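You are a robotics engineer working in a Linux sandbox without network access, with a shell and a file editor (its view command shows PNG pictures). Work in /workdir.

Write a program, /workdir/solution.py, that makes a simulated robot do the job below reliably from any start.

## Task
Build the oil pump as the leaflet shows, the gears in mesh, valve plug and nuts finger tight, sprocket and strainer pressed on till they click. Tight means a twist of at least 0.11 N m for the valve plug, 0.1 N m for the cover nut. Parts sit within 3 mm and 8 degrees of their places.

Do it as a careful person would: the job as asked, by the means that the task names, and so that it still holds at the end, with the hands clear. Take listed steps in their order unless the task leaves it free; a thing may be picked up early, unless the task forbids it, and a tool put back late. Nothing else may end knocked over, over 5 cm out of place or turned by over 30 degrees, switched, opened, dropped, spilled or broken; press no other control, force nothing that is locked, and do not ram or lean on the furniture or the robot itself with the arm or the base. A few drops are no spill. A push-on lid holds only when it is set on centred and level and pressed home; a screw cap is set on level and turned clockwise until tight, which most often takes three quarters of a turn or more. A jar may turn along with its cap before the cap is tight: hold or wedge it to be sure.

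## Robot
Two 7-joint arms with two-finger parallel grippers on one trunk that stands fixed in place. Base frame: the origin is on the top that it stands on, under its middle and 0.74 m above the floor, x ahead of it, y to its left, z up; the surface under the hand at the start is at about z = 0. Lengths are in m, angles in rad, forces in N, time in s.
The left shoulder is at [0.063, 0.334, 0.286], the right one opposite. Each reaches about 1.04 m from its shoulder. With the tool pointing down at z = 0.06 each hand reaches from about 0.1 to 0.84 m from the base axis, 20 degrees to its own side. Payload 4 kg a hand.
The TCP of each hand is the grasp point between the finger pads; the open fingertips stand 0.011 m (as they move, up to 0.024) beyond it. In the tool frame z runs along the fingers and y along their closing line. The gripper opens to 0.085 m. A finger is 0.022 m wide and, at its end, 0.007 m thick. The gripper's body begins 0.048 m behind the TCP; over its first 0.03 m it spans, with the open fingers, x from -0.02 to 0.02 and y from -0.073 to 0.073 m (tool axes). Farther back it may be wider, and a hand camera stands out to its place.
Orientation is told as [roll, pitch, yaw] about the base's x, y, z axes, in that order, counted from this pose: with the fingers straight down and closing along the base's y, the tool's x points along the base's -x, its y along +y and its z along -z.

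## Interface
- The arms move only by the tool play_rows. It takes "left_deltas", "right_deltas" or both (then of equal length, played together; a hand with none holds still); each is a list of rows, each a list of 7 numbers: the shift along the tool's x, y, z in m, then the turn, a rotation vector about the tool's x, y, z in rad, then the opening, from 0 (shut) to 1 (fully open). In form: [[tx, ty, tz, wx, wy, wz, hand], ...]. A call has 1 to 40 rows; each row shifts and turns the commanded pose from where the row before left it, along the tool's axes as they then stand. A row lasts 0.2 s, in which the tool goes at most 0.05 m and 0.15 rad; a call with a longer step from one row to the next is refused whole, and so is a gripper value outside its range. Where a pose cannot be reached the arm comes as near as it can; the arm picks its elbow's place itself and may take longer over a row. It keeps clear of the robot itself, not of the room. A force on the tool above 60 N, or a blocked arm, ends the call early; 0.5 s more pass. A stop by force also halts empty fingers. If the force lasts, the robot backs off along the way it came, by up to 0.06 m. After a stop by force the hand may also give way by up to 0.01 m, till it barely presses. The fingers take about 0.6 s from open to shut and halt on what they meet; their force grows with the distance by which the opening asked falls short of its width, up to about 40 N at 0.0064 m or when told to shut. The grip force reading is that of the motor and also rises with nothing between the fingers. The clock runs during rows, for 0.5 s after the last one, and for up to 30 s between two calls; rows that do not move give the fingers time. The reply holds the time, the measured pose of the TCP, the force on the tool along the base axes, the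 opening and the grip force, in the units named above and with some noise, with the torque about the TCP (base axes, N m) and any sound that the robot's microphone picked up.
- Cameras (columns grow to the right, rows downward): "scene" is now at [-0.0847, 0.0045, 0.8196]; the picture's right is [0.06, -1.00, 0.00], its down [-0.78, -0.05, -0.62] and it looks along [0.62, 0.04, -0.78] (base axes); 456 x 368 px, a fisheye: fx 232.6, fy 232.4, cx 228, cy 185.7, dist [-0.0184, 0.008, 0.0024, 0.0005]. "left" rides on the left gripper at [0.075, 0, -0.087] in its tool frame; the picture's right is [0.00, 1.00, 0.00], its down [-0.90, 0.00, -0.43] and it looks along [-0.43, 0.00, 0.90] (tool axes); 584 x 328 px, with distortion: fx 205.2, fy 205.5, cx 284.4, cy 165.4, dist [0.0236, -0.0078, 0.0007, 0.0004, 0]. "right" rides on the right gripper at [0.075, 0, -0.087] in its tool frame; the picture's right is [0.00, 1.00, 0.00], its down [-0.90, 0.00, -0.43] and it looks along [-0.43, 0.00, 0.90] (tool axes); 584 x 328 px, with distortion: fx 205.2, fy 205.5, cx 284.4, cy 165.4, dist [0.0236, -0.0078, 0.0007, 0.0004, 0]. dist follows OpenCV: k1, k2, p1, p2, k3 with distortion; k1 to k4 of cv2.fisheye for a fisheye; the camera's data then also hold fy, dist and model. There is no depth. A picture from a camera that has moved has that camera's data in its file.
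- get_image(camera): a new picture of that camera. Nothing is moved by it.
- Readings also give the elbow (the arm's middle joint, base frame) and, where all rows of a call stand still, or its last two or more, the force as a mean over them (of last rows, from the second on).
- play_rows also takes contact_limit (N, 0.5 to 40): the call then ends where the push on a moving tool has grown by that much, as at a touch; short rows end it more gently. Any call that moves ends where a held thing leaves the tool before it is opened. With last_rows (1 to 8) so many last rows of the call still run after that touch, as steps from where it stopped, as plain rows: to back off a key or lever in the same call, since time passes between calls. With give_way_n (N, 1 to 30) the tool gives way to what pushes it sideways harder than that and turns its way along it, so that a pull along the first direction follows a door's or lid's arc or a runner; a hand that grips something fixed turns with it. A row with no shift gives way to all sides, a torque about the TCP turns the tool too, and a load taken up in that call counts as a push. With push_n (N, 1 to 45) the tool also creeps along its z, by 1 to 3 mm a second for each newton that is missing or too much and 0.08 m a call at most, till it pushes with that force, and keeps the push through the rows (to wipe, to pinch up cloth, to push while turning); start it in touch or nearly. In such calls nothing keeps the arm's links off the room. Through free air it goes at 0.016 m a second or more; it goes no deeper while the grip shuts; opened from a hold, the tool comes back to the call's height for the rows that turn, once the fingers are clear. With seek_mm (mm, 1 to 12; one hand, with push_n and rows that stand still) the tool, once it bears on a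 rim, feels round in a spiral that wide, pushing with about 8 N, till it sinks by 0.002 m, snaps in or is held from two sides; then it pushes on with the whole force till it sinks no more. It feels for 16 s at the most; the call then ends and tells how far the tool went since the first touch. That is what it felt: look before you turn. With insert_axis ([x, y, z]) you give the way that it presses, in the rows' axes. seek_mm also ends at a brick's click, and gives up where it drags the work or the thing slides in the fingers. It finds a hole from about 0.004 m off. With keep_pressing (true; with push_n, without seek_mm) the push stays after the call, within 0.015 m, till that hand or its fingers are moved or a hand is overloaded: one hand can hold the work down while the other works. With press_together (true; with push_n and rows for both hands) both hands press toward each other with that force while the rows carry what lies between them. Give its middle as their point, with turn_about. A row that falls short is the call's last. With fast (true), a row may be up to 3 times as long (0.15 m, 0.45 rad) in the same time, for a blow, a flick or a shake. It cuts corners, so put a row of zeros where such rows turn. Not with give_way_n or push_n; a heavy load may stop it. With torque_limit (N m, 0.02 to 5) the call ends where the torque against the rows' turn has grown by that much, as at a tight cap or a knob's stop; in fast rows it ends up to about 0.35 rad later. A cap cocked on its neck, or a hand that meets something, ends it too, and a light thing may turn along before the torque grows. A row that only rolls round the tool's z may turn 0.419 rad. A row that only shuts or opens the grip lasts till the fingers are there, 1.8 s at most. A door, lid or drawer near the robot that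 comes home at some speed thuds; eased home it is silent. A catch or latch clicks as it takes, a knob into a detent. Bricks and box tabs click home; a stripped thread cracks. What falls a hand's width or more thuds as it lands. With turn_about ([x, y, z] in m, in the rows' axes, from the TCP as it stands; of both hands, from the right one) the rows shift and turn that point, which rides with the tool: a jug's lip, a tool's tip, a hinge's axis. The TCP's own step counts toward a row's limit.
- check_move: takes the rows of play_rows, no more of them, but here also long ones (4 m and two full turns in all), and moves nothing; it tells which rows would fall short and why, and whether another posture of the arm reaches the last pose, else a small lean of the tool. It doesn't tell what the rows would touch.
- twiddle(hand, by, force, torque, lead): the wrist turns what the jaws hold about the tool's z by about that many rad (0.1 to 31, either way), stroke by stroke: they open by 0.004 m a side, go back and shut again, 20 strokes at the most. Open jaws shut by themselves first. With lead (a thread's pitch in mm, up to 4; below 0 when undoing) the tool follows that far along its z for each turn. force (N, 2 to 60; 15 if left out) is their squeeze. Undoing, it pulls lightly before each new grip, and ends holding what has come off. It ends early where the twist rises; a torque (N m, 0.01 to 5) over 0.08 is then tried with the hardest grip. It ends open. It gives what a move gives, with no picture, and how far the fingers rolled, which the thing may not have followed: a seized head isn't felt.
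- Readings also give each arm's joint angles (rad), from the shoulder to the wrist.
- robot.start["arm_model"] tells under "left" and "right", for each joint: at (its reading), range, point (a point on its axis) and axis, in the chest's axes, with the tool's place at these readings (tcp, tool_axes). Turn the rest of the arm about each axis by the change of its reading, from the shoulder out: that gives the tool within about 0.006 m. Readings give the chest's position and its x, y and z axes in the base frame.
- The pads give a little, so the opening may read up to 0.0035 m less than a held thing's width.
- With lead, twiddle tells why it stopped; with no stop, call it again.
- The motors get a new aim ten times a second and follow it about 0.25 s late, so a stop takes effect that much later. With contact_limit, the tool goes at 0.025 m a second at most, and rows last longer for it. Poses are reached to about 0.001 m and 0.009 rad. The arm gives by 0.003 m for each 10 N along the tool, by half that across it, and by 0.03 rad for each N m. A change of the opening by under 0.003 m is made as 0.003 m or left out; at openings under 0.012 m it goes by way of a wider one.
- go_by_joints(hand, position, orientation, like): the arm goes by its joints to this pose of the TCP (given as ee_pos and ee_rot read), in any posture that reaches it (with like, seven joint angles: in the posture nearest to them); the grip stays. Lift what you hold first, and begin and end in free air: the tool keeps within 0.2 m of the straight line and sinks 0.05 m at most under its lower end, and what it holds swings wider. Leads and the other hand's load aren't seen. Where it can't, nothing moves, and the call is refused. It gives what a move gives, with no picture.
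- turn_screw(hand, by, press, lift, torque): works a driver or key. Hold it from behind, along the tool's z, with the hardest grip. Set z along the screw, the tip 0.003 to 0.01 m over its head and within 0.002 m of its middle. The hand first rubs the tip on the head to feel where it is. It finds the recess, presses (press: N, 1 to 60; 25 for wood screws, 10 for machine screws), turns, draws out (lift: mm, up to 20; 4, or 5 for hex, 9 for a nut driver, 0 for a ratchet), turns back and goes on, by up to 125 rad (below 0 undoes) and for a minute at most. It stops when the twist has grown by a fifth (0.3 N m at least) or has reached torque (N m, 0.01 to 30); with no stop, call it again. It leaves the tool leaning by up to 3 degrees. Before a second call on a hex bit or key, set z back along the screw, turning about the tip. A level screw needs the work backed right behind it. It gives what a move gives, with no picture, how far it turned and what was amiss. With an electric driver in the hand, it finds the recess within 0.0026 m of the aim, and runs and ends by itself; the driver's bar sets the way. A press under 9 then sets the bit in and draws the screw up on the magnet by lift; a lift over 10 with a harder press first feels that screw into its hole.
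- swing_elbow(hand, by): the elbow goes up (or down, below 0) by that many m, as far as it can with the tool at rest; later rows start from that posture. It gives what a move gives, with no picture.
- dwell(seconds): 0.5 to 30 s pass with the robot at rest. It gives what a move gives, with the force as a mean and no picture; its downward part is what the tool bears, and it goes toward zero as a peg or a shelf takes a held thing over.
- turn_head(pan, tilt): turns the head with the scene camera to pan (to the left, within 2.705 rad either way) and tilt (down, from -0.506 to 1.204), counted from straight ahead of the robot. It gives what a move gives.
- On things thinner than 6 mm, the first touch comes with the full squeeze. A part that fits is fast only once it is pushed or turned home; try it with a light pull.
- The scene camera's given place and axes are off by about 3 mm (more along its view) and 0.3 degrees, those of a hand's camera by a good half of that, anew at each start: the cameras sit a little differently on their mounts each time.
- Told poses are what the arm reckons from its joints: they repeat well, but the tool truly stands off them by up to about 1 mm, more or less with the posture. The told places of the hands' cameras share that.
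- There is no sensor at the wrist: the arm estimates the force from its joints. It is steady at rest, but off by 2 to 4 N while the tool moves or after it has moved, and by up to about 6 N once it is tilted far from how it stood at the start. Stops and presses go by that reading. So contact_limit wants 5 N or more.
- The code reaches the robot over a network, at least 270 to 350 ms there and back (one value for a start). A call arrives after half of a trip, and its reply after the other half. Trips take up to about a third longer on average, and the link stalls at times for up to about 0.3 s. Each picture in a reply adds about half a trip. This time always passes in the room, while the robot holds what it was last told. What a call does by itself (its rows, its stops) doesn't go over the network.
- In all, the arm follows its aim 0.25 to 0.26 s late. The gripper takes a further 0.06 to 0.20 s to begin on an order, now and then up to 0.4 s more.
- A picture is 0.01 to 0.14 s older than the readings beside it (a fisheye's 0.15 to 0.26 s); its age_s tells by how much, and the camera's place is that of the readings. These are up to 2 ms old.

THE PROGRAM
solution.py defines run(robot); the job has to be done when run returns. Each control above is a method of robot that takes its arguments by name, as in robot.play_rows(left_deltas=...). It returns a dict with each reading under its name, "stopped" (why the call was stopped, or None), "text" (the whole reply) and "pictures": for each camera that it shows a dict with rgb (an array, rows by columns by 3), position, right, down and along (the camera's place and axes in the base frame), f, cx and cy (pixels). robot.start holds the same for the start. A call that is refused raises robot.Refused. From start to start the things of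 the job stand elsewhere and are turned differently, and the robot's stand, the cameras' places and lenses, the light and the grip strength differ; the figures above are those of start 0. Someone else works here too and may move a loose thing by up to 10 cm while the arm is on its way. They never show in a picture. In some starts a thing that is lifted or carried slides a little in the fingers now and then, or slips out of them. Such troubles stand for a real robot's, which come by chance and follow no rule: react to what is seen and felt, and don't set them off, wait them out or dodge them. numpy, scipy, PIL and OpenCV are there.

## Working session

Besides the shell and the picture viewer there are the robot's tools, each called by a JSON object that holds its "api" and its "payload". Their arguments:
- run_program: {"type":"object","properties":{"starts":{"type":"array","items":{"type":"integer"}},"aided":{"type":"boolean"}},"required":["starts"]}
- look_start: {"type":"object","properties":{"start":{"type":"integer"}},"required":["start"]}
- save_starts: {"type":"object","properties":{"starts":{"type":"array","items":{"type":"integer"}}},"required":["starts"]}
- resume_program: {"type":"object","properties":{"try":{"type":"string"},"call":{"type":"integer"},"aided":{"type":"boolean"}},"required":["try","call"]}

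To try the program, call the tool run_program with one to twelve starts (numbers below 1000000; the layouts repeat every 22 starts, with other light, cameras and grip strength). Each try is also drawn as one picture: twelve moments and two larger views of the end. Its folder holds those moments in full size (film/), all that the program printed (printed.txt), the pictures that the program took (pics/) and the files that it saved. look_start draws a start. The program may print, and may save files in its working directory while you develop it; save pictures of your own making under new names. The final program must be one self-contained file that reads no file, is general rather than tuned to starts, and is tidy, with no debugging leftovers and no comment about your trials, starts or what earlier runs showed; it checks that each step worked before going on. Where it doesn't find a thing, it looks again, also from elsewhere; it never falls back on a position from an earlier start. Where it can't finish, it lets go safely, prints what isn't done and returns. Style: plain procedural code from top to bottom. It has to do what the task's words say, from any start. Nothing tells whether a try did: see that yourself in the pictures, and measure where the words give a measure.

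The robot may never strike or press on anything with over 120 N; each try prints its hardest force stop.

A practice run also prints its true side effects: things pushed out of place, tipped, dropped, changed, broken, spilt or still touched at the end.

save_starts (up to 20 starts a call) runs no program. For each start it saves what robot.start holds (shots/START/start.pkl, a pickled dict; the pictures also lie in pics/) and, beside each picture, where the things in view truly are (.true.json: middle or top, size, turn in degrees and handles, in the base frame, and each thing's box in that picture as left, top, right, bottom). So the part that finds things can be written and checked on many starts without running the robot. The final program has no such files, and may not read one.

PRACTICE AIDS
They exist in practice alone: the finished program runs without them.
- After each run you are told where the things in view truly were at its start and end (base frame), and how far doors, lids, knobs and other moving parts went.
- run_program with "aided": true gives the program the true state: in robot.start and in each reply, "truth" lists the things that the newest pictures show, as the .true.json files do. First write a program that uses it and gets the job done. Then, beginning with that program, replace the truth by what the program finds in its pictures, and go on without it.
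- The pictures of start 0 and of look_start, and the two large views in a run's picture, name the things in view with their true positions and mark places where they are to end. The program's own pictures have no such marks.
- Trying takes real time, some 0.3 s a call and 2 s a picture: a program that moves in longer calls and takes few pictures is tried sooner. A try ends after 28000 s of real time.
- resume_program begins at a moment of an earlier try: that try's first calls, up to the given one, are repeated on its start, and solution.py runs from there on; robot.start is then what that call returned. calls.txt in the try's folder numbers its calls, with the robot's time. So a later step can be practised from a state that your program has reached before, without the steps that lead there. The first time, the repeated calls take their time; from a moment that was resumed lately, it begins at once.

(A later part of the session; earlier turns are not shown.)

```bash
cd /workdir && cat src/35*.py src/40*.py
```

```text
# ---------------------------------------------------------------- finding things

LEANING = {'pump': (0,), 'gear block': (0,), 'valve block': (0,), 'rest': (0,), 'gasket': (0, 0.25, 0.5), 'cover': (0, 0.25, 0.5, np.pi),
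           'spindle': (0, 0.4, 0.8, 1.2, 1.57), 'spring': (0, 0.4, 0.8, 1.2, 1.57), 'idler gear': (0, 0.4, 0.8, 1.2, 1.57),
           'piston': (0, 0.4, 0.8, 1.2, 1.57)}
TWO_FACED = ('spindle', 'idler gear', 'spring', 'gasket')
LARGE_TO_SMALL = (('pump',), ('gasket', 'cover', 'gear block', 'valve block'), ('rest', 'strainer', 'sprocket', 'drive gear', 'idler gear'),
                  ('spindle', 'spring', 'plug', 'piston', 'nut'))
FLAT = np.eye(6)[[0, 1, 5]]
VOXEL = 0.004


@functools.cache
def colours_of(kind):
    """For each label, how surely this kind of thing shows it."""
    return np.max([shows_as(material) for material in model_of(kind)['skins']], 0)


@functools.cache
def attitudes(kind):
    """Poses in which a kind of thing may lie, with its middle over the origin and its lowest point on the mat."""
    model = model_of(kind)
    pitch = 2 * np.pi / model['fold']
    spins = np.linspace(0, pitch, max(1, round(pitch / (0.17 if model['size'] > 0.1 else 0.3))), endpoint=False)
    poses = []
    for tilt in LEANING.get(kind, (0, 0.4, 0.8, 1.2, 1.65, 2.1, np.pi)):
        for heading in np.linspace(0, 2 * np.pi, max(1, round(16 * np.sin(tilt))), endpoint=False):
            poses += list(about_z(heading) @ about_y(tilt) @ about_z(spins - heading) @ shift(-model['middle']))
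    return np.array([shift(-carry(pose, model['hull'])[:, 2].min() * UP) @ pose for pose in poses])


def views_on(views, place, count):
    """The nearest views in which a place is in the picture and mostly uncovered."""
    worth = []
    for view in views:
        uv, depth = project(view, place + 0.008 * np.r_[np.eye(3), -np.eye(3)[:2]])
        row, column, inside = pixel_of(view, uv)
        worth.append((inside & (depth < view['depth'][row, column] + 0.012)).mean() / np.linalg.norm(view['eye'] - place))
    return [views[k] for k in np.argsort(worth)[::-1][:count] if worth[k] > 0]


def behind_leaflet(points):
    local = carry(inverse(of_kind('leaflet')[0]['pose']), points)
    return (local[:, 2] < 0.003) & (np.abs(local[:, 1]) < 0.225)


def over_housing(points):
    pose = of_kind('pump')[0]['pose']
    return np.zeros(len(points), bool) if pose is None else (np.abs(carry(inverse(pose), points)[:, :2]) < [0.055, 0.045]).all(1)


def strange_voxels(views, low, high):
    """Voxels between two corners that show neither as mat nor as a known thing, with each label's share of the views."""
    shape = np.r_[np.ceil((high - low) / VOXEL).astype(int), 22]
    cells = np.indices(shape, np.int16).reshape(3, -1).T
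    points = (cells + np.float32(0.5)) * VOXEL + np.float32([*low, 0])
    keep = ~behind_leaflet(points) & ((cells[:, 2] < 13) | over_housing(points))
    cells, points, counts = cells[keep], points[keep], np.zeros((keep.sum(), len(LABELS)), np.uint8)
    for view in views:
        uv, depth = project(view, points)
        row, column, inside = pixel_of(view, uv)
        seen = np.flatnonzero(inside & (depth < np.minimum(view['depth'][row, column], 0.5)))
        counts[seen, view['fresh'][row[seen], column[seen]]] += 1
        keep = counts[:, 0] < 3 + 0.5 * counts[:, 1:-1].sum(1)
        cells, points, counts = cells[keep], points[keep], counts[keep]
    shares = counts / (counts[:, :-1].sum(1, keepdims=True) + np.float32(0.3) * counts[:, -1:] + 1)
    return dict(corner=np.r_[low, 0], cell=VOXEL, shape=shape, cells=cells, shares=shares)


def colour_share(kind, pose, views):
    """How much of a thing's outline in the views is filled by its own colours, unless other things account for them."""
    model = model_of(kind)
    own = every_pixel = 0
    for view in views:
        uv, depth = project(view, carry(pose, model['hull']))
        row, column, inside = pixel_of(view, uv)
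        seen = inside & (depth < view['depth'][row, column] + 0.005)
        own += sum(weight * colours_of(kind)[view[name][row[seen], column[seen]]].sum() for name, weight in (('labels', 0.4), ('fresh', 0.6)))
        every_pixel += seen.sum()
    return own / (every_pixel + 0.1 * len(model['hull']))


def bodies_near(kind, pose, others):
    middle = spot(pose, model_of(kind)['middle'])
    for other in others:
        model = model_of(other['kind'])
        if np.linalg.norm(spot(other['pose'], model['middle']) - middle) < (model['size'] + model_of(kind)['size']) / 2 + 0.01:
            yield model, inverse(other['pose'])


def overlap(kind, pose, others):
    """How much of a thing would lie inside the mat or other things."""
    points = carry(pose, model_of(kind)['bulk'])
    inside = (points[:, 2] < -0.002) | behind_leaflet(points)
    for model, back in bodies_near(kind, pose, others):
        inside |= filled(model, model['core'], carry(back, points))
    return inside.mean()


def footing(kind, pose, others):
    """How far a thing floats over what is under it, and whether another thing props it up."""
    points = carry(pose, model_of(kind)['hull'])
    drops = np.arange(-0.006, 0.02, 0.001)
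    air, propped = points[:, 2].min(), False
    for model, back in bodies_near(kind, pose, others):
        touches = filled(model, model['body'], carry(back, points - drops[:, None, None] * UP)).sum(1)
        air = min(air, drops[touches > 0.01 * len(points)].min(initial=1))
        raised = points[points[:, 2] > points[:, 2].min() + 0.004]
        propped |= filled(model, model['body'], carry(back, raised + 0.0025 * np.r_[np.eye(3)[:2], -np.eye(3)][:, None])).any()
    return air, propped


def rested(kind, pose, others):
    """The pose that a thing would topple into on level ground, set down on what is under it."""
    model = model_of(kind)
    angles = np.radians(np.arange(-90, 91))
    middle = spot(pose, model['middle'])
    poses = shift(middle) @ turned(np.outer(angles, unit(np.cross(UP, pose[:3, 2])))) @ shift(-middle) @ pose
    height = (poses[:, 2, :3] @ (model['balance'] - model['edges'][::5, 0]).T).max(1)
    lows = np.flatnonzero(height <= ndimage.minimum_filter1d(height, 21))
    pose = poses[lows[np.abs(angles[lows]).argmin()]]
    if abs(pose[2, 2]) > 0.995:
        pose = shift(middle) @ turned(np.cross(pose[:3, 2] * np.sign(pose[2, 2]), UP)) @ shift(-middle) @ pose
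    return shift(-footing(kind, pose, others)[0] * UP) @ pose


def judge(kind, poses, views, others):
    """The likeliest pose near some guessed ones, with its score. Poses of plain rest are favoured."""
    model = model_of(kind)
    widths, count = (2.5, 2, 1.5, 1.5, 1, 1), 250
    poses, scores = fit_poses(model, views, poses, widths, count, FLAT if LEANING.get(kind) == (0,) else np.eye(6))
    options = [(score, pose, False) for score, pose in zip(scores, poses)]
    if LEANING.get(kind) != (0,):
        poses = poses[np.argsort(-scores)[:3]]
        upright = attitudes(kind)[attitudes(kind)[:, 2, 2] > 0.999] if model['size'] < 0.1 else np.zeros((0, 4, 4))
        upright = shift(spot(poses[0], model['middle']) - model['middle'][2] * UP) @ upright
        poses, scores = fit_poses(model, views, np.array([rested(kind, pose, others) for pose in (*poses, *upright)]), (3,) + widths, count, FLAT)
        options += [(score * (1.2 if model['size'] < 0.1 else 1.08), pose, True) for score, pose in zip(scores, poses)]
    best = dict(kind=kind, pose=poses[0], score=0)
    for score, pose, at_rest in sorted(options, key=lambda option: -option[0]):
        if kind in TWO_FACED and pose[2, 2] < 0:
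            pose = pose @ shift(2 * model['middle']) @ about_y(np.pi) @ about_z(np.pi)
        score *= 1 - (0.12 if kind == 'piston' else 0.07) * tilt_of(pose)
        if score > best['score']:
            floating, propped = footing(kind, pose, others)
            score *= min(1, 0.3 + colour_share(kind, pose, views)) * np.interp(overlap(kind, pose, others), (0.1, 0.4), (1, 0.3))
            if model['size'] < 0.1:
                score *= np.interp(floating, (0.002, 0.01), (1, 0.6)) * (1 if at_rest or propped else 0.85)
            best = dict(kind=kind, pose=pose, score=score) if score > best['score'] else best
    return best


def candidates(kind, views, voxels, count):
    """Fits a kind of thing at so many places where its colours gather."""
    model = model_of(kind)
    votes = np.zeros(voxels['shape'], np.float32)
    votes[tuple(voxels['cells'].T)] = voxels['shares'] @ colours_of(kind)
    votes = ndimage.gaussian_filter(votes, 0.6)
    width = np.ptp(model['hull'][:, 1])
    heat = ndimage.uniform_filter(votes, np.clip([width / VOXEL, width / VOXEL, model['height'] / VOXEL], 2, [99, 99, 5]).astype(int)).max(2)
    probes = model['hull'][np.random.default_rng(0).permutation(len(model['hull']))[:50]]
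    probes = carry(attitudes(kind), probes)
    span = np.linspace(-1, 1, 9 if model['size'] > 0.2 else 7 if model['size'] > 0.1 else 5) * max(0.005, 0.25 * model['size'])
    rows, columns = np.indices(heat.shape)
    found = []
    for _ in range(count):
        peak = np.unravel_index(heat.argmax(), heat.shape)
        if heat[peak] < 0.07:
            break
        heat[np.hypot(rows - peak[0], columns - peak[1]) * VOXEL < max(0.012, 0.3 * model['size'])] = 0
        place = voxels['corner'] + np.r_[np.add(peak, 0.5) * VOXEL, 0]
        levels = (0,) if LEANING.get(kind) == (0,) else (0, 0.009, 0.016) + (0.0285, 0.053, 0.063) * int(over_housing(place[None])[0])
        places = place + np.array([[x, y, z] for x in span for y in span for z in levels])
        fill = np.array([filled(voxels, votes, probes + foot).mean(1) for foot in places])
        chosen = np.argsort(-fill.ravel())[:20]
        chosen = np.r_[chosen, (fill.argmax(0) * len(probes) + np.arange(len(probes)))[np.argsort(-fill.max(0))[:100]]]
        poses = shift(places[chosen // len(probes)]) @ attitudes(kind)[chosen % len(probes)]
        near = views_on(views, spot(poses[0], model['middle']), 5)
        if near:
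            widths = (8, 6, 5, 4, 3, 2) if model['size'] > 0.1 else (4, 3, 2.5, 2, 1.5)
            poses, scores = fit_poses(model, near, poses, widths, 90 if model['size'] > 0.1 else 60, FLAT if len(levels) == 1 else np.eye(6))
            found.append(judge(kind, poses[np.argsort(-scores)[:10]], near, others_than()))
    return found


def find(kinds, views, low, high, guesses=(), enough=0.21):
    """Gives poses to missing things of these kinds that the views show between two corners, the surest first."""
    for group in LARGE_TO_SMALL:
        wanted = [thing for thing in of_kind(*group) if thing['pose'] is None and thing['kind'] in kinds]
        if not wanted:
            continue
        hide_behind(views, others_than())
        voxels = strange_voxels(views, np.maximum(low, bench['low']), np.minimum(high, bench['high']))
        count = int((2 * len(wanted) + 3) * np.clip(np.prod(np.subtract(high, low)) / 0.1, 0.6, 1))
        found = [guess for kind in dict.fromkeys(thing['kind'] for thing in wanted) for guess in candidates(kind, views, voxels, count)]
        for guess in sorted(found + list(guesses), key=lambda option: -option['score']):
            thing = next((thing for thing in wanted if thing['kind'] == guess['kind'] and thing['pose'] is None), None)
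            if thing and guess['score'] > enough and overlap(guess['kind'], guess['pose'], others_than()) < 0.2:
                thing.update(guess)


def find_leaflet(leaflet, views):
    """The leaflet leans on its stand at the bench's far side, facing the robot."""
    places = [[x, y, 0.134] for x in bench['high'][0] - np.arange(0.1, 0.24, 0.02) for y in np.mean([bench['low'], bench['high']], 0)[1] + np.arange(-0.16, 0.17, 0.02)]
    poses = (shift(places)[:, None] @ about_z(np.array([-0.06, 0.06])) @ about_y(-1.047)).reshape(-1, 4, 4)
    poses, scores = fit_poses(model_of('leaflet'), views, poses, (16, 12, 8, 6, 4, 3, 2), 90, FLAT)
    leaflet.update(pose=poses[scores.argmax()], score=scores.max())


def mat_corners(scene):
    """The near right and far left corners of the green mat in a picture of the head's fisheye camera."""
    places = np.stack(np.meshgrid(np.arange(-0.4, 1.0, 0.005), np.arange(-1.1, 1.1, 0.005), [0.0], indexing='ij'), -1)[:, :, 0]
    local = (places - scene['position']) @ np.array([scene['right'], scene['down'], scene['along']]).T
    radius = np.maximum(np.hypot(local[..., 0], local[..., 1]), 1e-9)
    angle = np.arctan2(radius, local[..., 2])
    scale = angle * np.polyval([*scene['dist'][::-1], 1], angle ** 2) / radius
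    maps = (np.float32(scene[c] + scene[f] * scale * local[..., k]) for k, (c, f) in enumerate((('cx', 'f'), ('cy', 'fy'))))
    red, green, blue = cv2.remap(scene['rgb'], *maps, cv2.INTER_LINEAR).astype(float).transpose(2, 0, 1)
    regions, _ = ndimage.label(ndimage.binary_opening((green > 1.12 * red) & (green > 1.08 * blue) & (green > 25), np.ones((3, 3))))
    sizes = np.bincount(regions.ravel())
    mat = places[(regions > 0) & (sizes[regions] > 400), :2]
    if len(mat) < 4000:
        raise Stuck("the bench's mat isn't in sight")
    return np.percentile(mat, [0.3, 99.7], axis=0)


# ---------------------------------------------------------------- room to move

def points_of(others, near, radius, over=0.0):
    """Surface points of these things, within radius of a place and over a height."""
    points = np.concatenate([carry(other['pose'], model_of(other['kind'])['hull']) for other in others])
    return np.r_[points[(np.linalg.norm(points[:, :2] - near[:2], axis=1) < radius) & (points[:, 2] > over)], [[0, 0, -1]]]


def room_to_points(tools, boxes, points):
    """For each tool pose, the gap between the gripper's boxes and the nearest of the points."""
    room = np.empty(len(tools))
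    points = np.float32(points.T)
    for k, back in enumerate(np.float32(inverse(tools))):
        x, y, z = back[:3, :3] @ points + back[:3, 3:]
        close = (z < 0.045) & (np.abs(y) < 0.11) & (np.abs(x) < np.where(z < -0.06, 0.12, 0.04))
        local = np.stack([x[close], np.abs(y[close]), z[close]])
        room[k] = np.maximum(boxes[:, 0, :, None] - local, local - boxes[:, 1, :, None]).max(1).min(initial=0.02)
    return room


def room_to_bench(tools, boxes):
    """For each tool pose, the gripper's height over the mat and its gap to the walls behind and left of the mat."""
    corners = box_corners(boxes).reshape(-1, 3)
    corners = carry(tools, np.r_[corners, corners * [1, -1, 1]])
    return corners[..., 2].min(-1), (bench['high'] - 0.02 - corners[..., :2]).min((-1, -2))


def room_at(tools, narrow, wide, points):
    """For each tool pose, the room around the gripper as it opens from narrow to wide."""
    boxes = gripper_boxes(narrow, wide)
    height, wall = room_to_bench(tools, boxes)
    room = np.minimum(4 * (height - 0.0007), wall)
    room[room > 0] = np.minimum(room[room > 0], room_to_points(tools[room > 0], boxes, points))
    return room


def link_room(hand, angles):
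    """The gap between an arm's links and the walls or the head's post."""
    elbow, wrist, tool = arm_at(hand, angles)
    wall = np.minimum(bench['high'] - 0.07 - elbow[..., :2], bench['high'] - 0.065 - wrist[..., :2]).min(-1)
    links = np.concatenate([np.linspace(a, b, 6) for a, b in ((SHOULDERS[hand], elbow), (elbow, wrist), (wrist, spot(tool, [0, 0, -0.1])))])
    return np.minimum(wall, np.linalg.norm(links[..., :2], axis=-1).min(0) - 0.115)


def arm_spare(hand, tools):
    """Joint angles for these tool poses, and how far the arm is from its limits and from the room (below 0: no go)."""
    angles, spare = joints_for(hand, tools)
    return angles, np.minimum(spare, 5 * link_room(hand, angles))


def price(hand, tools, room):
    """What it costs an arm to work at these tool poses with so much room; endless where it can't."""
    angles, spare = arm_spare(hand, tools)
    spare = np.minimum(spare, arm_spare(hand, shift(np.maximum(0.15 - tools[:, 2, 3], 0)[:, None] * UP) @ tools)[1])
    swing = 0 if bot['parked'][hand] else np.abs(angles - reading(hand, 'joint angles')).max(-1)
    cost = 0.0015 / np.maximum(room, 1e-4) + 0.03 / np.maximum(spare, 1e-3) + 0.1 * swing + 0.05 * angles[..., 6] ** 2
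    for failed in bot['failures'][hand]:
        cost += 1.0 * ((np.linalg.norm(tools[:, :3, 3] - failed[:3, 3], axis=1) < 0.05) & (np.abs(tools - failed).max((1, 2)) < 0.3))
    return np.where((spare > 0.01) & (room > 0.0005), cost, np.inf)


# ---------------------------------------------------------------- moves

def ask(control, **arguments):
    """Calls one of the robot's controls, and notices when a held part has left the fingers."""
    try:
        bot['reply'] = getattr(bot['robot'], control)(**arguments)
    except bot['robot'].Refused as refusal:
        raise Setback(f'{control} was refused: {refusal}') from refusal
    for hand, thing in bot['held'].items():
        if thing and reading(hand, 'finger_gap') < bot['opening'][hand] * FULL_GAP + 0.001:
            bot['held'][hand] = None
            thing.update(pose=None, last=tool_of(hand)[:3, 3] * [1, 1, 0])
            raise Setback(f"the {thing['kind']} slipped out of the fingers")
    return bot['reply']


def reading(hand, name):
    return np.array(bot['reply'][f'{hand}_{name}'], float)


def tool_of(hand):
    return shift(reading(hand, 'ee_pos')) @ turned(Rotation.from_euler('xyz', reading(hand, 'ee_rot')).as_rotvec()) @ DOWNWARD


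def picture(hand):
    """A view from a hand's camera, in the frame of the tool's readings, from which the camera's told place stands off a little."""
    taken = bot['robot'].get_image(camera=hand)['pictures'][hand]
    bot['bias'][hand].append(taken['position'] - (tool_of(hand) @ CAMERA)[:3, 3])
    return prepare(taken, hand, float(reading(hand, 'finger_gap')))


def play(hand, rows, **options):
    """Plays rows of six numbers with the hand's present opening; tells whether they were stopped."""
    rows = np.c_[rows, np.full(len(rows), bot['opening'][hand])].tolist()
    return any(ask('play_rows', **{hand + '_deltas': rows[k:k + 40]}, **options)['stopped'] for k in range(0, len(rows), 40))


def straight_path(start, goal, pace):
    step = inverse(start) @ goal
    share = np.linspace(0, 1, 2 + int(max(np.linalg.norm(step[:3, 3]), np.linalg.norm(turn_of(step)) / 4) / pace))[:, None]
    return start @ shift(share * step[:3, 3]) @ turned(share * turn_of(step))


def glide(hand, goal, pace=0.025, **options):
    """Moves the tool to goal in a straight line; tells whether it was stopped."""
    path = straight_path(tool_of(hand), goal, pace)
    steps = inverse(path[:-1]) @ path[1:]
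    return play(hand, np.c_[steps[:, :3, 3], turn_of(steps)], **options)


def rise(hand, height, **options):
    return glide(hand, shift(height * UP) @ tool_of(hand), **options)


def settle(hand, goal, **options):
    """Glides to goal through free air, and takes out what the joints' friction leaves over."""
    for _ in range(3):
        if glide(hand, goal, **options):
            return
        miss = inverse(tool_of(hand)) @ goal
        if np.linalg.norm(miss[:3, 3]) < 0.0004 and np.linalg.norm(turn_of(miss)) < 0.006:
            return


def set_gap(hand, gap):
    opening = float(np.clip(gap / FULL_GAP, 0, 1))
    if opening != bot['opening'][hand]:
        bot['opening'][hand] = opening
        play(hand, np.zeros((2, 6)))
    return float(reading(hand, 'finger_gap'))


def by_joints(hand, goal):
    try:
        ask('go_by_joints', hand=hand, position=goal[:3, 3].tolist(), like=joints_for(hand, goal)[0].tolist(),
            orientation=Rotation.from_matrix((goal @ DOWNWARD)[:3, :3]).as_euler('xyz').tolist())
    except Setback:
        bot['failures'][hand].append(goal)
        raise
    if np.linalg.norm(tool_of(hand)[:3, 3] - goal[:3, 3]) > 0.015:
        bot['failures'][hand].append(goal)
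        raise Setback(f'the {hand} arm was stopped on its way')


def lowest(hand, tool):
    """Height of the lowest point of the gripper and of what it holds."""
    gap = float(reading(hand, 'finger_gap'))
    height = room_to_bench(tool, gripper_boxes(gap, gap))[0]
    held = bot['held'][hand]
    return height if held is None else min(height, carry(tool @ held['in_hand'], model_of(held['kind'])['hull'])[:, 2].min())


def path_room(hand, tools):
    """The least room that the gripper and what it holds have along these tool poses, over the low things."""
    boxes = gripper_boxes(0, FULL_GAP)
    points = points_of(others_than(bot['held'][hand]), tools[:, :3, 3].mean(0), np.ptp(tools[:, :2, 3], axis=0).sum() / 2 + 0.4, 0.06)
    room = min(room_to_points(tools, boxes, points).min(), room_to_bench(tools, boxes)[1].min())
    return min(room, min(lowest(hand, tool) for tool in tools[::3]) - (0.08 if bot['held'][hand] else 0.065))


def route_room(hand, stops):
    """The least room that arm and gripper have when the joints go straight from one tool pose to the next."""
    angles = np.array([joints_for(hand, stop)[0] for stop in stops])
    angles[0] = reading(hand, 'joint angles')
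    path = np.concatenate([np.linspace(a, b, 2 + int(np.abs(b - a).max() / 0.06)) for a, b in zip(angles, angles[1:])])
    return min(path_room(hand, arm_at(hand, path)[2]), link_room(hand, path).min() + 0.015, 10 * arm_spare(hand, np.array(stops[1:]))[1].min())


def home_of(hand):
    """A tool pose in free air in front of the arm."""
    return shift([0.3, SIDES[hand] * 0.12, 0.33]) @ about_z(np.pi - SIDES[hand] * 0.7) @ DOWNWARD


def follow_route(hand, goal):
    """Lifts the tool and takes it by the joints to goal or straight over it, on the shortest route that has room."""
    routes = []
    for level in (0.102, 0.125, 0.16, 0.28):
        ends = [shift(max(0, level - lowest(hand, end)) * UP) @ end for end in (tool_of(hand), goal)]
        routes += [ends, [ends[0], home_of(hand), ends[1]]]
    route = next((stops for stops in sorted(routes, key=len) if route_room(hand, stops) > 0.012), None)
    route = route or max(routes, key=lambda stops: route_room(hand, stops))
    if route[0][2, 3] > tool_of(hand)[2, 3] + 0.003:
        glide(hand, route[0])
    for stop in route[1:]:
        by_joints(hand, stop)


def park(hand):
    """Puts an arm away, high over its own shoulder."""
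    if not bot['parked'][hand]:
        goal = arm_at(hand, [0.35 if hand == 'left' else 0, 0.03, 0, 0.6, 0, 1.6, 0])[2]
        (follow_route if tool_of(hand)[2, 3] < 0.26 else by_joints)(hand, goal)
        bot['parked'][hand] = True


def travel(hand, goal):
    """Takes the tool to goal over the top of everything on the bench, while the other arm is put away."""
    park(HANDS[hand == 'left'])
    bot['parked'][hand] = False
    swing = np.abs(joints_for(hand, goal)[0] - reading(hand, 'joint angles')).max()
    distance = np.linalg.norm((goal - tool_of(hand))[:2, 3])
    if swing > 0.6 or (distance > 0.006 and path_room(hand, straight_path(tool_of(hand), goal, 0.015)) < 0.012):
        follow_route(hand, goal)
    if lowest(hand, goal) > 0.08:
        if np.linalg.norm((goal - tool_of(hand))[:3, 3]) > 0.003:
            glide(hand, goal)
    elif glide(hand, goal, contact_limit=10) and np.linalg.norm((goal - tool_of(hand))[:3, 3]) > 0.004:
        bot['failures'][hand].append(goal)
        raise Setback('the hand met something on its way down')
```

```bash
cd /workdir && cat src/45*.py src/50*.py
```

```text
# ---------------------------------------------------------------- looking around

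def sweep(ahead):
    """Pictures from a row of places across the bench, so far ahead of the robot."""
    views = []
    for hand in sorted(HANDS, key=bot['parked'].get):
        for offset in np.linspace(0.45, -0.03, 6):
            goal = shift([ahead, (bench['low'][1] + bench['high'][1]) / 2 + SIDES[hand] * offset, 0.185]) @ about_z(SIDES[hand] * np.pi / 2) @ DOWNWARD
            if arm_spare(hand, goal)[1] > 0 and path_room(hand, goal[None]) > 0.01:
                set_gap(hand, FULL_GAP)
                travel(hand, goal)
                views.append(picture(hand))
    return views


def circle_pump(pump):
    """Pictures of the pump from each hand, turned three ways."""
    views = []
    for hand in sorted(HANDS, key=bot['parked'].get):
        way = pump['pose'][:3, 3] - SHOULDERS[hand]
        for turn in (-1.4, 0, 1.4):
            goal = shift(pump['pose'][:3, 3] + 0.145 * UP) @ about_z(np.arctan2(way[1], way[0]) + np.pi + turn) @ DOWNWARD
            if arm_spare(hand, goal)[1] > 0 and path_room(hand, goal[None]) > 0.01:
                travel(hand, goal)
                views.append(picture(hand))
    return views


def survey():
    """Finds the bench and everything on it, and how the hands' cameras sit."""
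    for hand in HANDS[::-1]:
        park(hand)
    ask('turn_head', pan=float(np.arctan2((bench['low'][1] + bench['high'][1]) / 2, 0.45)), tilt=1.0)
    ask('dwell', seconds=0.5)
    bench['low'], bench['high'] = mat_corners(bot['robot'].get_image(camera='scene')['pictures']['scene'])
    views = sweep(max(0.3, bench['low'][0] + 0.34))
    find_leaflet(of_kind('leaflet')[0], views)
    pump = of_kind('pump')[0]
    for ahead in (None, 0.22, 0.38):
        views += sweep(ahead) if ahead else []
        find(['pump'], views, bench['low'], bench['high'], enough=0.15)
        if pump['pose'] is not None:
            break
    else:
        raise Stuck("the pump's housing isn't in sight")
    views += circle_pump(pump)
    hide_behind(views, others_than(pump))
    near = views_on(views, pump['pose'][:3, 3], 12)
    for hand in HANDS:
        calibrate(hand, pump['pose'], [view for view in near if view['hand'] == hand])
    for view in views:
        mount_camera(view)
    pump['pose'] = fit_poses(model_of('pump'), near, pump['pose'][None], (2, 1.5, 1, 1), 1200, FLAT)[0][0]
    find(SHAPES, views, bench['low'], bench['high'])


def look(place, hand=None, distance=0.095, count=3):
    """Pictures of a place from well-spread directions, by this hand if it can take them."""
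    offsets = shift([[-0.01, 0.075, -distance], [-0.01, -0.075, -distance], [-0.085, 0, -distance]])
    tools = (shift(place) @ about_z(every(30))[:, None, None] @ about_y(np.array([0, 0.5, -0.5]))[:, None] @ DOWNWARD @ offsets).reshape(-1, 4, 4)
    tools[:, 2, 3] += np.maximum(0.088 - room_to_bench(tools, gripper_boxes(FULL_GAP, FULL_GAP))[0], 0)
    tools = np.r_[tools, shift(0.04 * UP) @ tools]
    room = room_at(tools, 0, FULL_GAP, points_of(others_than(), place, 0.45, 0.06)) - 0.01
    rays = (tools @ CAMERA)[:, :3, 3] - place
    extra = 8 * np.linalg.norm(rays, axis=1) + 4 * (1 + tools[:, 2, 2])
    for other in of_kind('pump', 'column'):
        model = model_of(other['kind'])
        extra += 2 * filled(model, model['core'], carry(inverse(other['pose']), place + np.linspace(0.06, 1, 60)[:, None, None] * rays)).any(0)
    hand = min(HANDS, key=lambda name: np.sort(price(name, tools, room) + extra)[5] + 0.4 * bot['parked'][name] - 0.8 * (name == hand))
    views = []
    for _ in range(count):
        costs = price(hand, tools, room) + extra
        if not bot['parked'][hand]:
            costs += 0.25 * np.abs(joints_for(hand, tools)[0] - reading(hand, 'joint angles')).max(1)
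        k = costs.argmin()
        if costs[k] == np.inf:
            break
        travel(hand, tools[k])
        set_gap(hand, FULL_GAP)
        views.append(picture(hand))
        extra += 5 * np.maximum(0.6 - np.linalg.norm(unit(rays) - unit(rays[k]), axis=1), 0)
    return views


def inspect(place, hand=None, distance=0.095, target=None):
    """Takes a close look at a place and brings the poses of the loose things around it up to date."""
    views = look(place, hand, distance)
    guesses = []
    for thing in others_than():
        if not thing['fixed'] and np.linalg.norm(middle_of(thing)[:2] - place[:2]) < 0.07 + model_of(thing['kind'])['size'] / 2:
            hide_behind(views, others_than(thing))
            near = views_on(views, middle_of(thing), 3)
            if len(near) > 1 or (near and thing is target):
                guesses.append((thing, judge(thing['kind'], thing['pose'][None], near, others_than(thing))))
    for thing, guess in guesses:
        if thing is target or guess['score'] < 0.55 * min(thing['score'], 0.5):
            thing.update(pose=None, last=middle_of(thing) * [1, 1, 0])
        elif thing['kind'] in HOLDS and guess['score'] > thing['score']:
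            thing.update(guess)
    reach = distance + 0.02
    find(SHAPES, views, place[:2] - reach, place[:2] + reach, [guess for thing, guess in guesses if thing['pose'] is None])
    return views


def loose(kind):
    return [thing for thing in of_kind(kind) if not thing['fixed'] and thing['pose'] is not None]


def hunt(kind):
    """Searches for a missing part: around where it last was, then all over the bench, then close to what could hide it."""
    for thing in of_kind(kind):
        if thing['pose'] is None and thing.get('last') is not None:
            inspect(np.r_[np.clip(thing.pop('last')[:2], bench['low'] + 0.1, bench['high'] - 0.1), 0.0], distance=0.17)
            if loose(kind):
                return
    for ahead in (max(0.3, bench['low'][0] + 0.34), 0.2, bench['low'][0] + 0.48):
        find(SHAPES, sweep(ahead), bench['low'], bench['high'])
        if loose(kind):
            return
    places = [spot(of_kind('pump')[0]['pose'], [x, y, 0.01]) for x in (-0.08, 0.08) for y in (-0.05, 0.05)]
    places += [thing['pose'][:3, 3] + [x, y, 0] for thing in of_kind('column') for x, y in ((-0.02, 0.09), (-0.02, -0.09))]
    for place in places + [middle_of(thing) for thing in others_than() if not thing['fixed'] and model_of(thing['kind'])['size'] > 0.1]:
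        if np.all((place[:2] > bench['low']) & (place[:2] < bench['high'])):
            inspect(place)
        if loose(kind):
            return
    raise Stuck(f"the {kind} can't be found")


# ---------------------------------------------------------------- planning grips

# Ways to hold a part (mm): the point on it between the pads, its width there, how far the fingertips reach past
# that point, the turns about the part's axis at which the pads bear, and a penalty.
HOLDS = {
    'spindle': [((0, 0, 39), 11.8, 5, every(15), 0), ((0, 0, 28), 11.8, 5, every(15), 0.5)],
    'idler gear': [((0, 0, 19), 35.8, 5, every(20, 10), 0), ((0, 0, 12), 35.8, 5, every(20, 10), 0.5)],
    'drive gear': [((0, 0, 60), 11.8, 10, every(15), 0), ((0, 0, 28), 35.8, 6, every(20, 10), 1)],
    'piston': [((0, 0, 15), 13.8, 4, every(15), 0)],
    'spring': [((0, 0, 18), 12.6, 6, every(15), 0)],
    'plug': [((0, 0, 16), 18.5, 4.5, every(60), 0), ((0, 0, 9.2), 22.5, 3, every(15), 1)],
    'gasket': [((x, 0, 1), 80, 4, every(180), abs(x) / 40) for x in (0, -8, 8, -16, 16)] + [((0, 0, 1), 80, 0, every(180), 2)],
    'cover': [((x, 0, 5), 79.5, 3, every(180), abs(x) / 20) for x in (0, -12, 12)] + [((-AXLE, 0, 17.5), 26, 3.5, every(15), 0.8)],
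    'nut': [((0, 0, 6.5), 13, 3.5, every(60), 0), ((0, 0, 1), 17, 3, every(15), 1)],
    'sprocket': [((0, 0, 14), 23.8, 5.5, every(15), 0), ((0, 0, 4.7), 49, 3, every(22.5), 1.5)],
    'strainer': [((0, 0, 52.5), 47.8, 7, every(10), 0), ((0, 0, 25), 17.4, 4, every(15), 1.5)],
}
LEADS = {'plug': 1.5, 'nut': 1.25}
SQUAT = ('idler gear', 'gasket', 'cover', 'nut', 'sprocket')
STRAINER_REST = 1.24


def grip_styles(kind, leans):
    """Tool poses in the part's frame, the cheapest first: for each hold, lean and place on the pads, one for each turn."""
    styles = []
    for point, width, past, spins, penalty in HOLDS[kind]:
        for lean in leans:
            for reach, across in dict.fromkeys([(past, 0)] + [(min(past, 3), side) for side in ((0, 6, -6) if kind != 'gasket' else (0,))]):
                grips = (shift(np.array(point) / 1000) @ about_z(spins) @ about_y(lean) @ DOWNWARD
                         @ shift([across / 1000, 0, reach / 1000 - fingertip(width / 1000)]))
                styles.append(dict(grips=grips, width=width / 1000, cost=penalty + 0.1 * (past - reach) + 0.1 * abs(across) + 1.5 * abs(lean)))
    return sorted(styles, key=lambda style: style['cost'])


def pick_options(thing, style, points):
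    """Tool poses for one style of grip on a thing where it lies, with the opening to come in with and the room left."""
    tools = thing['pose'] @ style['grips']
    gaps = np.minimum(style['width'] + np.array([0.014, 0.007]), FULL_GAP)
    rooms = np.full((2, len(tools)), -1.0)
    steep = tools[:, 2, 2] < -0.45
    own = gripper_boxes(style['width'] + 0.003, gaps[0])
    if steep.any() and room_to_points(style['grips'][:1], own, model_of(thing['kind'])['hull'])[0] > -0.001:
        rooms[:, steep] = [np.minimum(room_at(tools[steep], style['width'], gap, points), most) for gap, most in zip(gaps, (1, 0.003))]
    return tools, gaps[rooms.argmax(0)], rooms.max(0)


def release_room(tools, width, points):
    return room_at(shift(0.003 * UP) @ tools, width, min(width + 0.008, FULL_GAP), points)


def plan_direct(thing, goals):
    """The cheapest grip by which one arm can both take a thing and bring it to one of the goals, or None."""
    here = points_of(others_than(thing), middle_of(thing), 0.3)
    there = points_of(others_than(thing), goals[0, :3, 3], 0.2, 0.025)
    styles = grip_styles(thing['kind'], (0, 0.2, -0.2, 0.4, -0.4, 0.6, -0.6, 0.8, -0.8))
    best = dict(cost=np.inf)
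    for style in styles[:1] if thing['kind'] in LEADS else styles:
        if style['cost'] + 0.3 > best['cost']:
            break
        tools, gaps, rooms = pick_options(thing, style, here)
        if rooms.max() <= 0:
            continue
        alike = model_of(thing['kind'])['fold'] > 2
        ends = (goals @ style['grips'][0] if alike else goals[:, None] @ style['grips']).reshape(-1, 4, 4)
        end_rooms = release_room(ends, style['width'], there)
        for hand in HANDS:
            placing = price(hand, ends, end_rooms).reshape(len(goals), -1).min(0)
            costs = price(hand, tools, rooms) + placing + style['cost'] + 0.3 * bot['parked'][hand]
            k = costs.argmin()
            if costs[k] < best['cost']:
                best = dict(cost=costs[k], hand=hand, grip=style['grips'][k], gap=gaps[k], width=style['width'])
    return best if best['cost'] < np.inf else None


def free_spots(thing):
    """Places on the mat with room around them that both arms reach, the best first."""
    x, y = np.meshgrid(np.arange(bench['low'][0] + 0.1, of_kind('leaflet')[0]['pose'][0, 3] - 0.1, 0.01),
                       np.arange(bench['low'][1] + 0.1, bench['high'][1] - 0.12, 0.01))
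    places = np.c_[x.ravel(), y.ravel()]
    points = points_of(others_than(thing), np.zeros(2), 2)
    room = cKDTree(points[points[:, 2] < 0.03, :2]).query(places)[0] - model_of(thing['kind'])['size'] / 2
    reach = np.array([np.linalg.norm(places - SHOULDERS[hand][:2], axis=1) for hand in HANDS])
    worth = np.minimum(room, 0.06) - 0.5 * np.maximum(0.27 - reach.min(0), 0) - 0.1 * np.maximum(reach.max(0) - 0.62, 0)
    worth -= 0.02 * np.abs(reach[0] - reach[1]) + (room < 0)
    chosen = []
    for k in np.argsort(-worth):
        if all(np.linalg.norm(places[k] - other) > 0.1 for other in chosen):
            chosen.append(places[k])
            if len(chosen) == 4:
                return np.c_[chosen, np.zeros(4)]


def plan_set_down(hand, thing, in_hand, width, places, on_side):
    """The cheapest pose in which a thing held like this can be left on the mat, and its cost."""
    kind, grip = thing['kind'], inverse(in_hand)
    angles = [STRAINER_REST] if kind == 'strainer' else [np.pi / 2] if on_side else np.arange(5) * 0.25 if kind in SQUAT else [0]
    best = None, np.inf
    for angle in angles:
        pose = min((turned(sign * angle * unit(grip[:3, 1] * [1, 1, 0])) for sign in (1, -1)), key=lambda option: (option @ grip)[2, 2])
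        foot = carry(pose, model_of(kind)['hull'])[:, 2].min()
        drop = max(0.0015 - room_to_bench(pose @ grip, gripper_boxes(width, min(width + 0.008, FULL_GAP)))[0] + foot, 0.0)
        penalty = 150 * drop + 3 * (angle - angles[0]) + 1 + (pose @ grip)[2, 2]
        if (pose @ grip)[2, 2] > -0.45 or drop > (0.016 if kind in SQUAT or on_side else 0.002):
            continue
        pose = shift((drop - foot) * UP - spot(pose, model_of(kind)['middle']) * [1, 1, 0]) @ pose
        for rank, place in enumerate(places):
            if penalty + 0.15 * rank + 0.2 < best[1]:
                options = shift(place) @ about_z(every(20)) @ pose
                costs = price(hand, options @ grip, release_room(options @ grip, width, points_of(others_than(thing), place, 0.3)))
                best = min(best, (options[costs.argmin()], costs.min() + penalty + 0.15 * rank), key=lambda option: option[1])
    return best


def plan_shift(thing, ignored=None):
    """The cheapest grip by which a thing can be moved to a free place and stood up there, or None."""
    here = points_of(others_than(thing, ignored), middle_of(thing), 0.3)
    places = free_spots(thing)
    picks = []
    for style in grip_styles(thing['kind'], np.arange(-10, 11) * 0.25):
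        tools, gaps, rooms = pick_options(thing, style, here)
        for hand in HANDS if rooms.max() > 0 else ():
            costs = price(hand, tools, rooms) + style['cost'] + 1 + tools[:, 2, 2] + 0.3 * bot['parked'][hand]
            k = costs.argmin()
            picks.append(dict(cost=costs[k], hand=hand, grip=style['grips'][k], gap=gaps[k], width=style['width']))
    for on_side in (False, True):
        best = dict(cost=np.inf)
        for pick in sorted(picks, key=lambda option: option['cost']):
            if pick['cost'] + 0.2 < best['cost']:
                cost = pick['cost'] + plan_set_down(pick['hand'], thing, inverse(pick['grip']), pick['width'], places, on_side)[1]
                best = dict(pick, cost=cost) if cost < best['cost'] else best
        if best['cost'] < np.inf:
            return best
    return None


def neighbours_of(thing):
    """The loose parts close to a thing, the nearest first."""
    tree = cKDTree(carry(thing['pose'], model_of(thing['kind'])['hull']))
    others = [other for other in others_than(thing) if other['kind'] in HOLDS and not other['fixed']]
    gaps = [tree.query(carry(other['pose'], model_of(other['kind'])['hull']))[0].min() for other in others]
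    return [others[k] for k in np.argsort(gaps) if gaps[k] < 0.05]


def load_on(thing):
    """A loose part that would be lifted along with a thing, or None."""
    return next((other for other in neighbours_of(thing) if middle_of(other)[2] > middle_of(thing)[2] - 0.01 and
                 max(overlap(thing['kind'], shift(height * UP) @ thing['pose'], [other]) for height in np.arange(1, 8) * 0.004) > 0.015), None)
```

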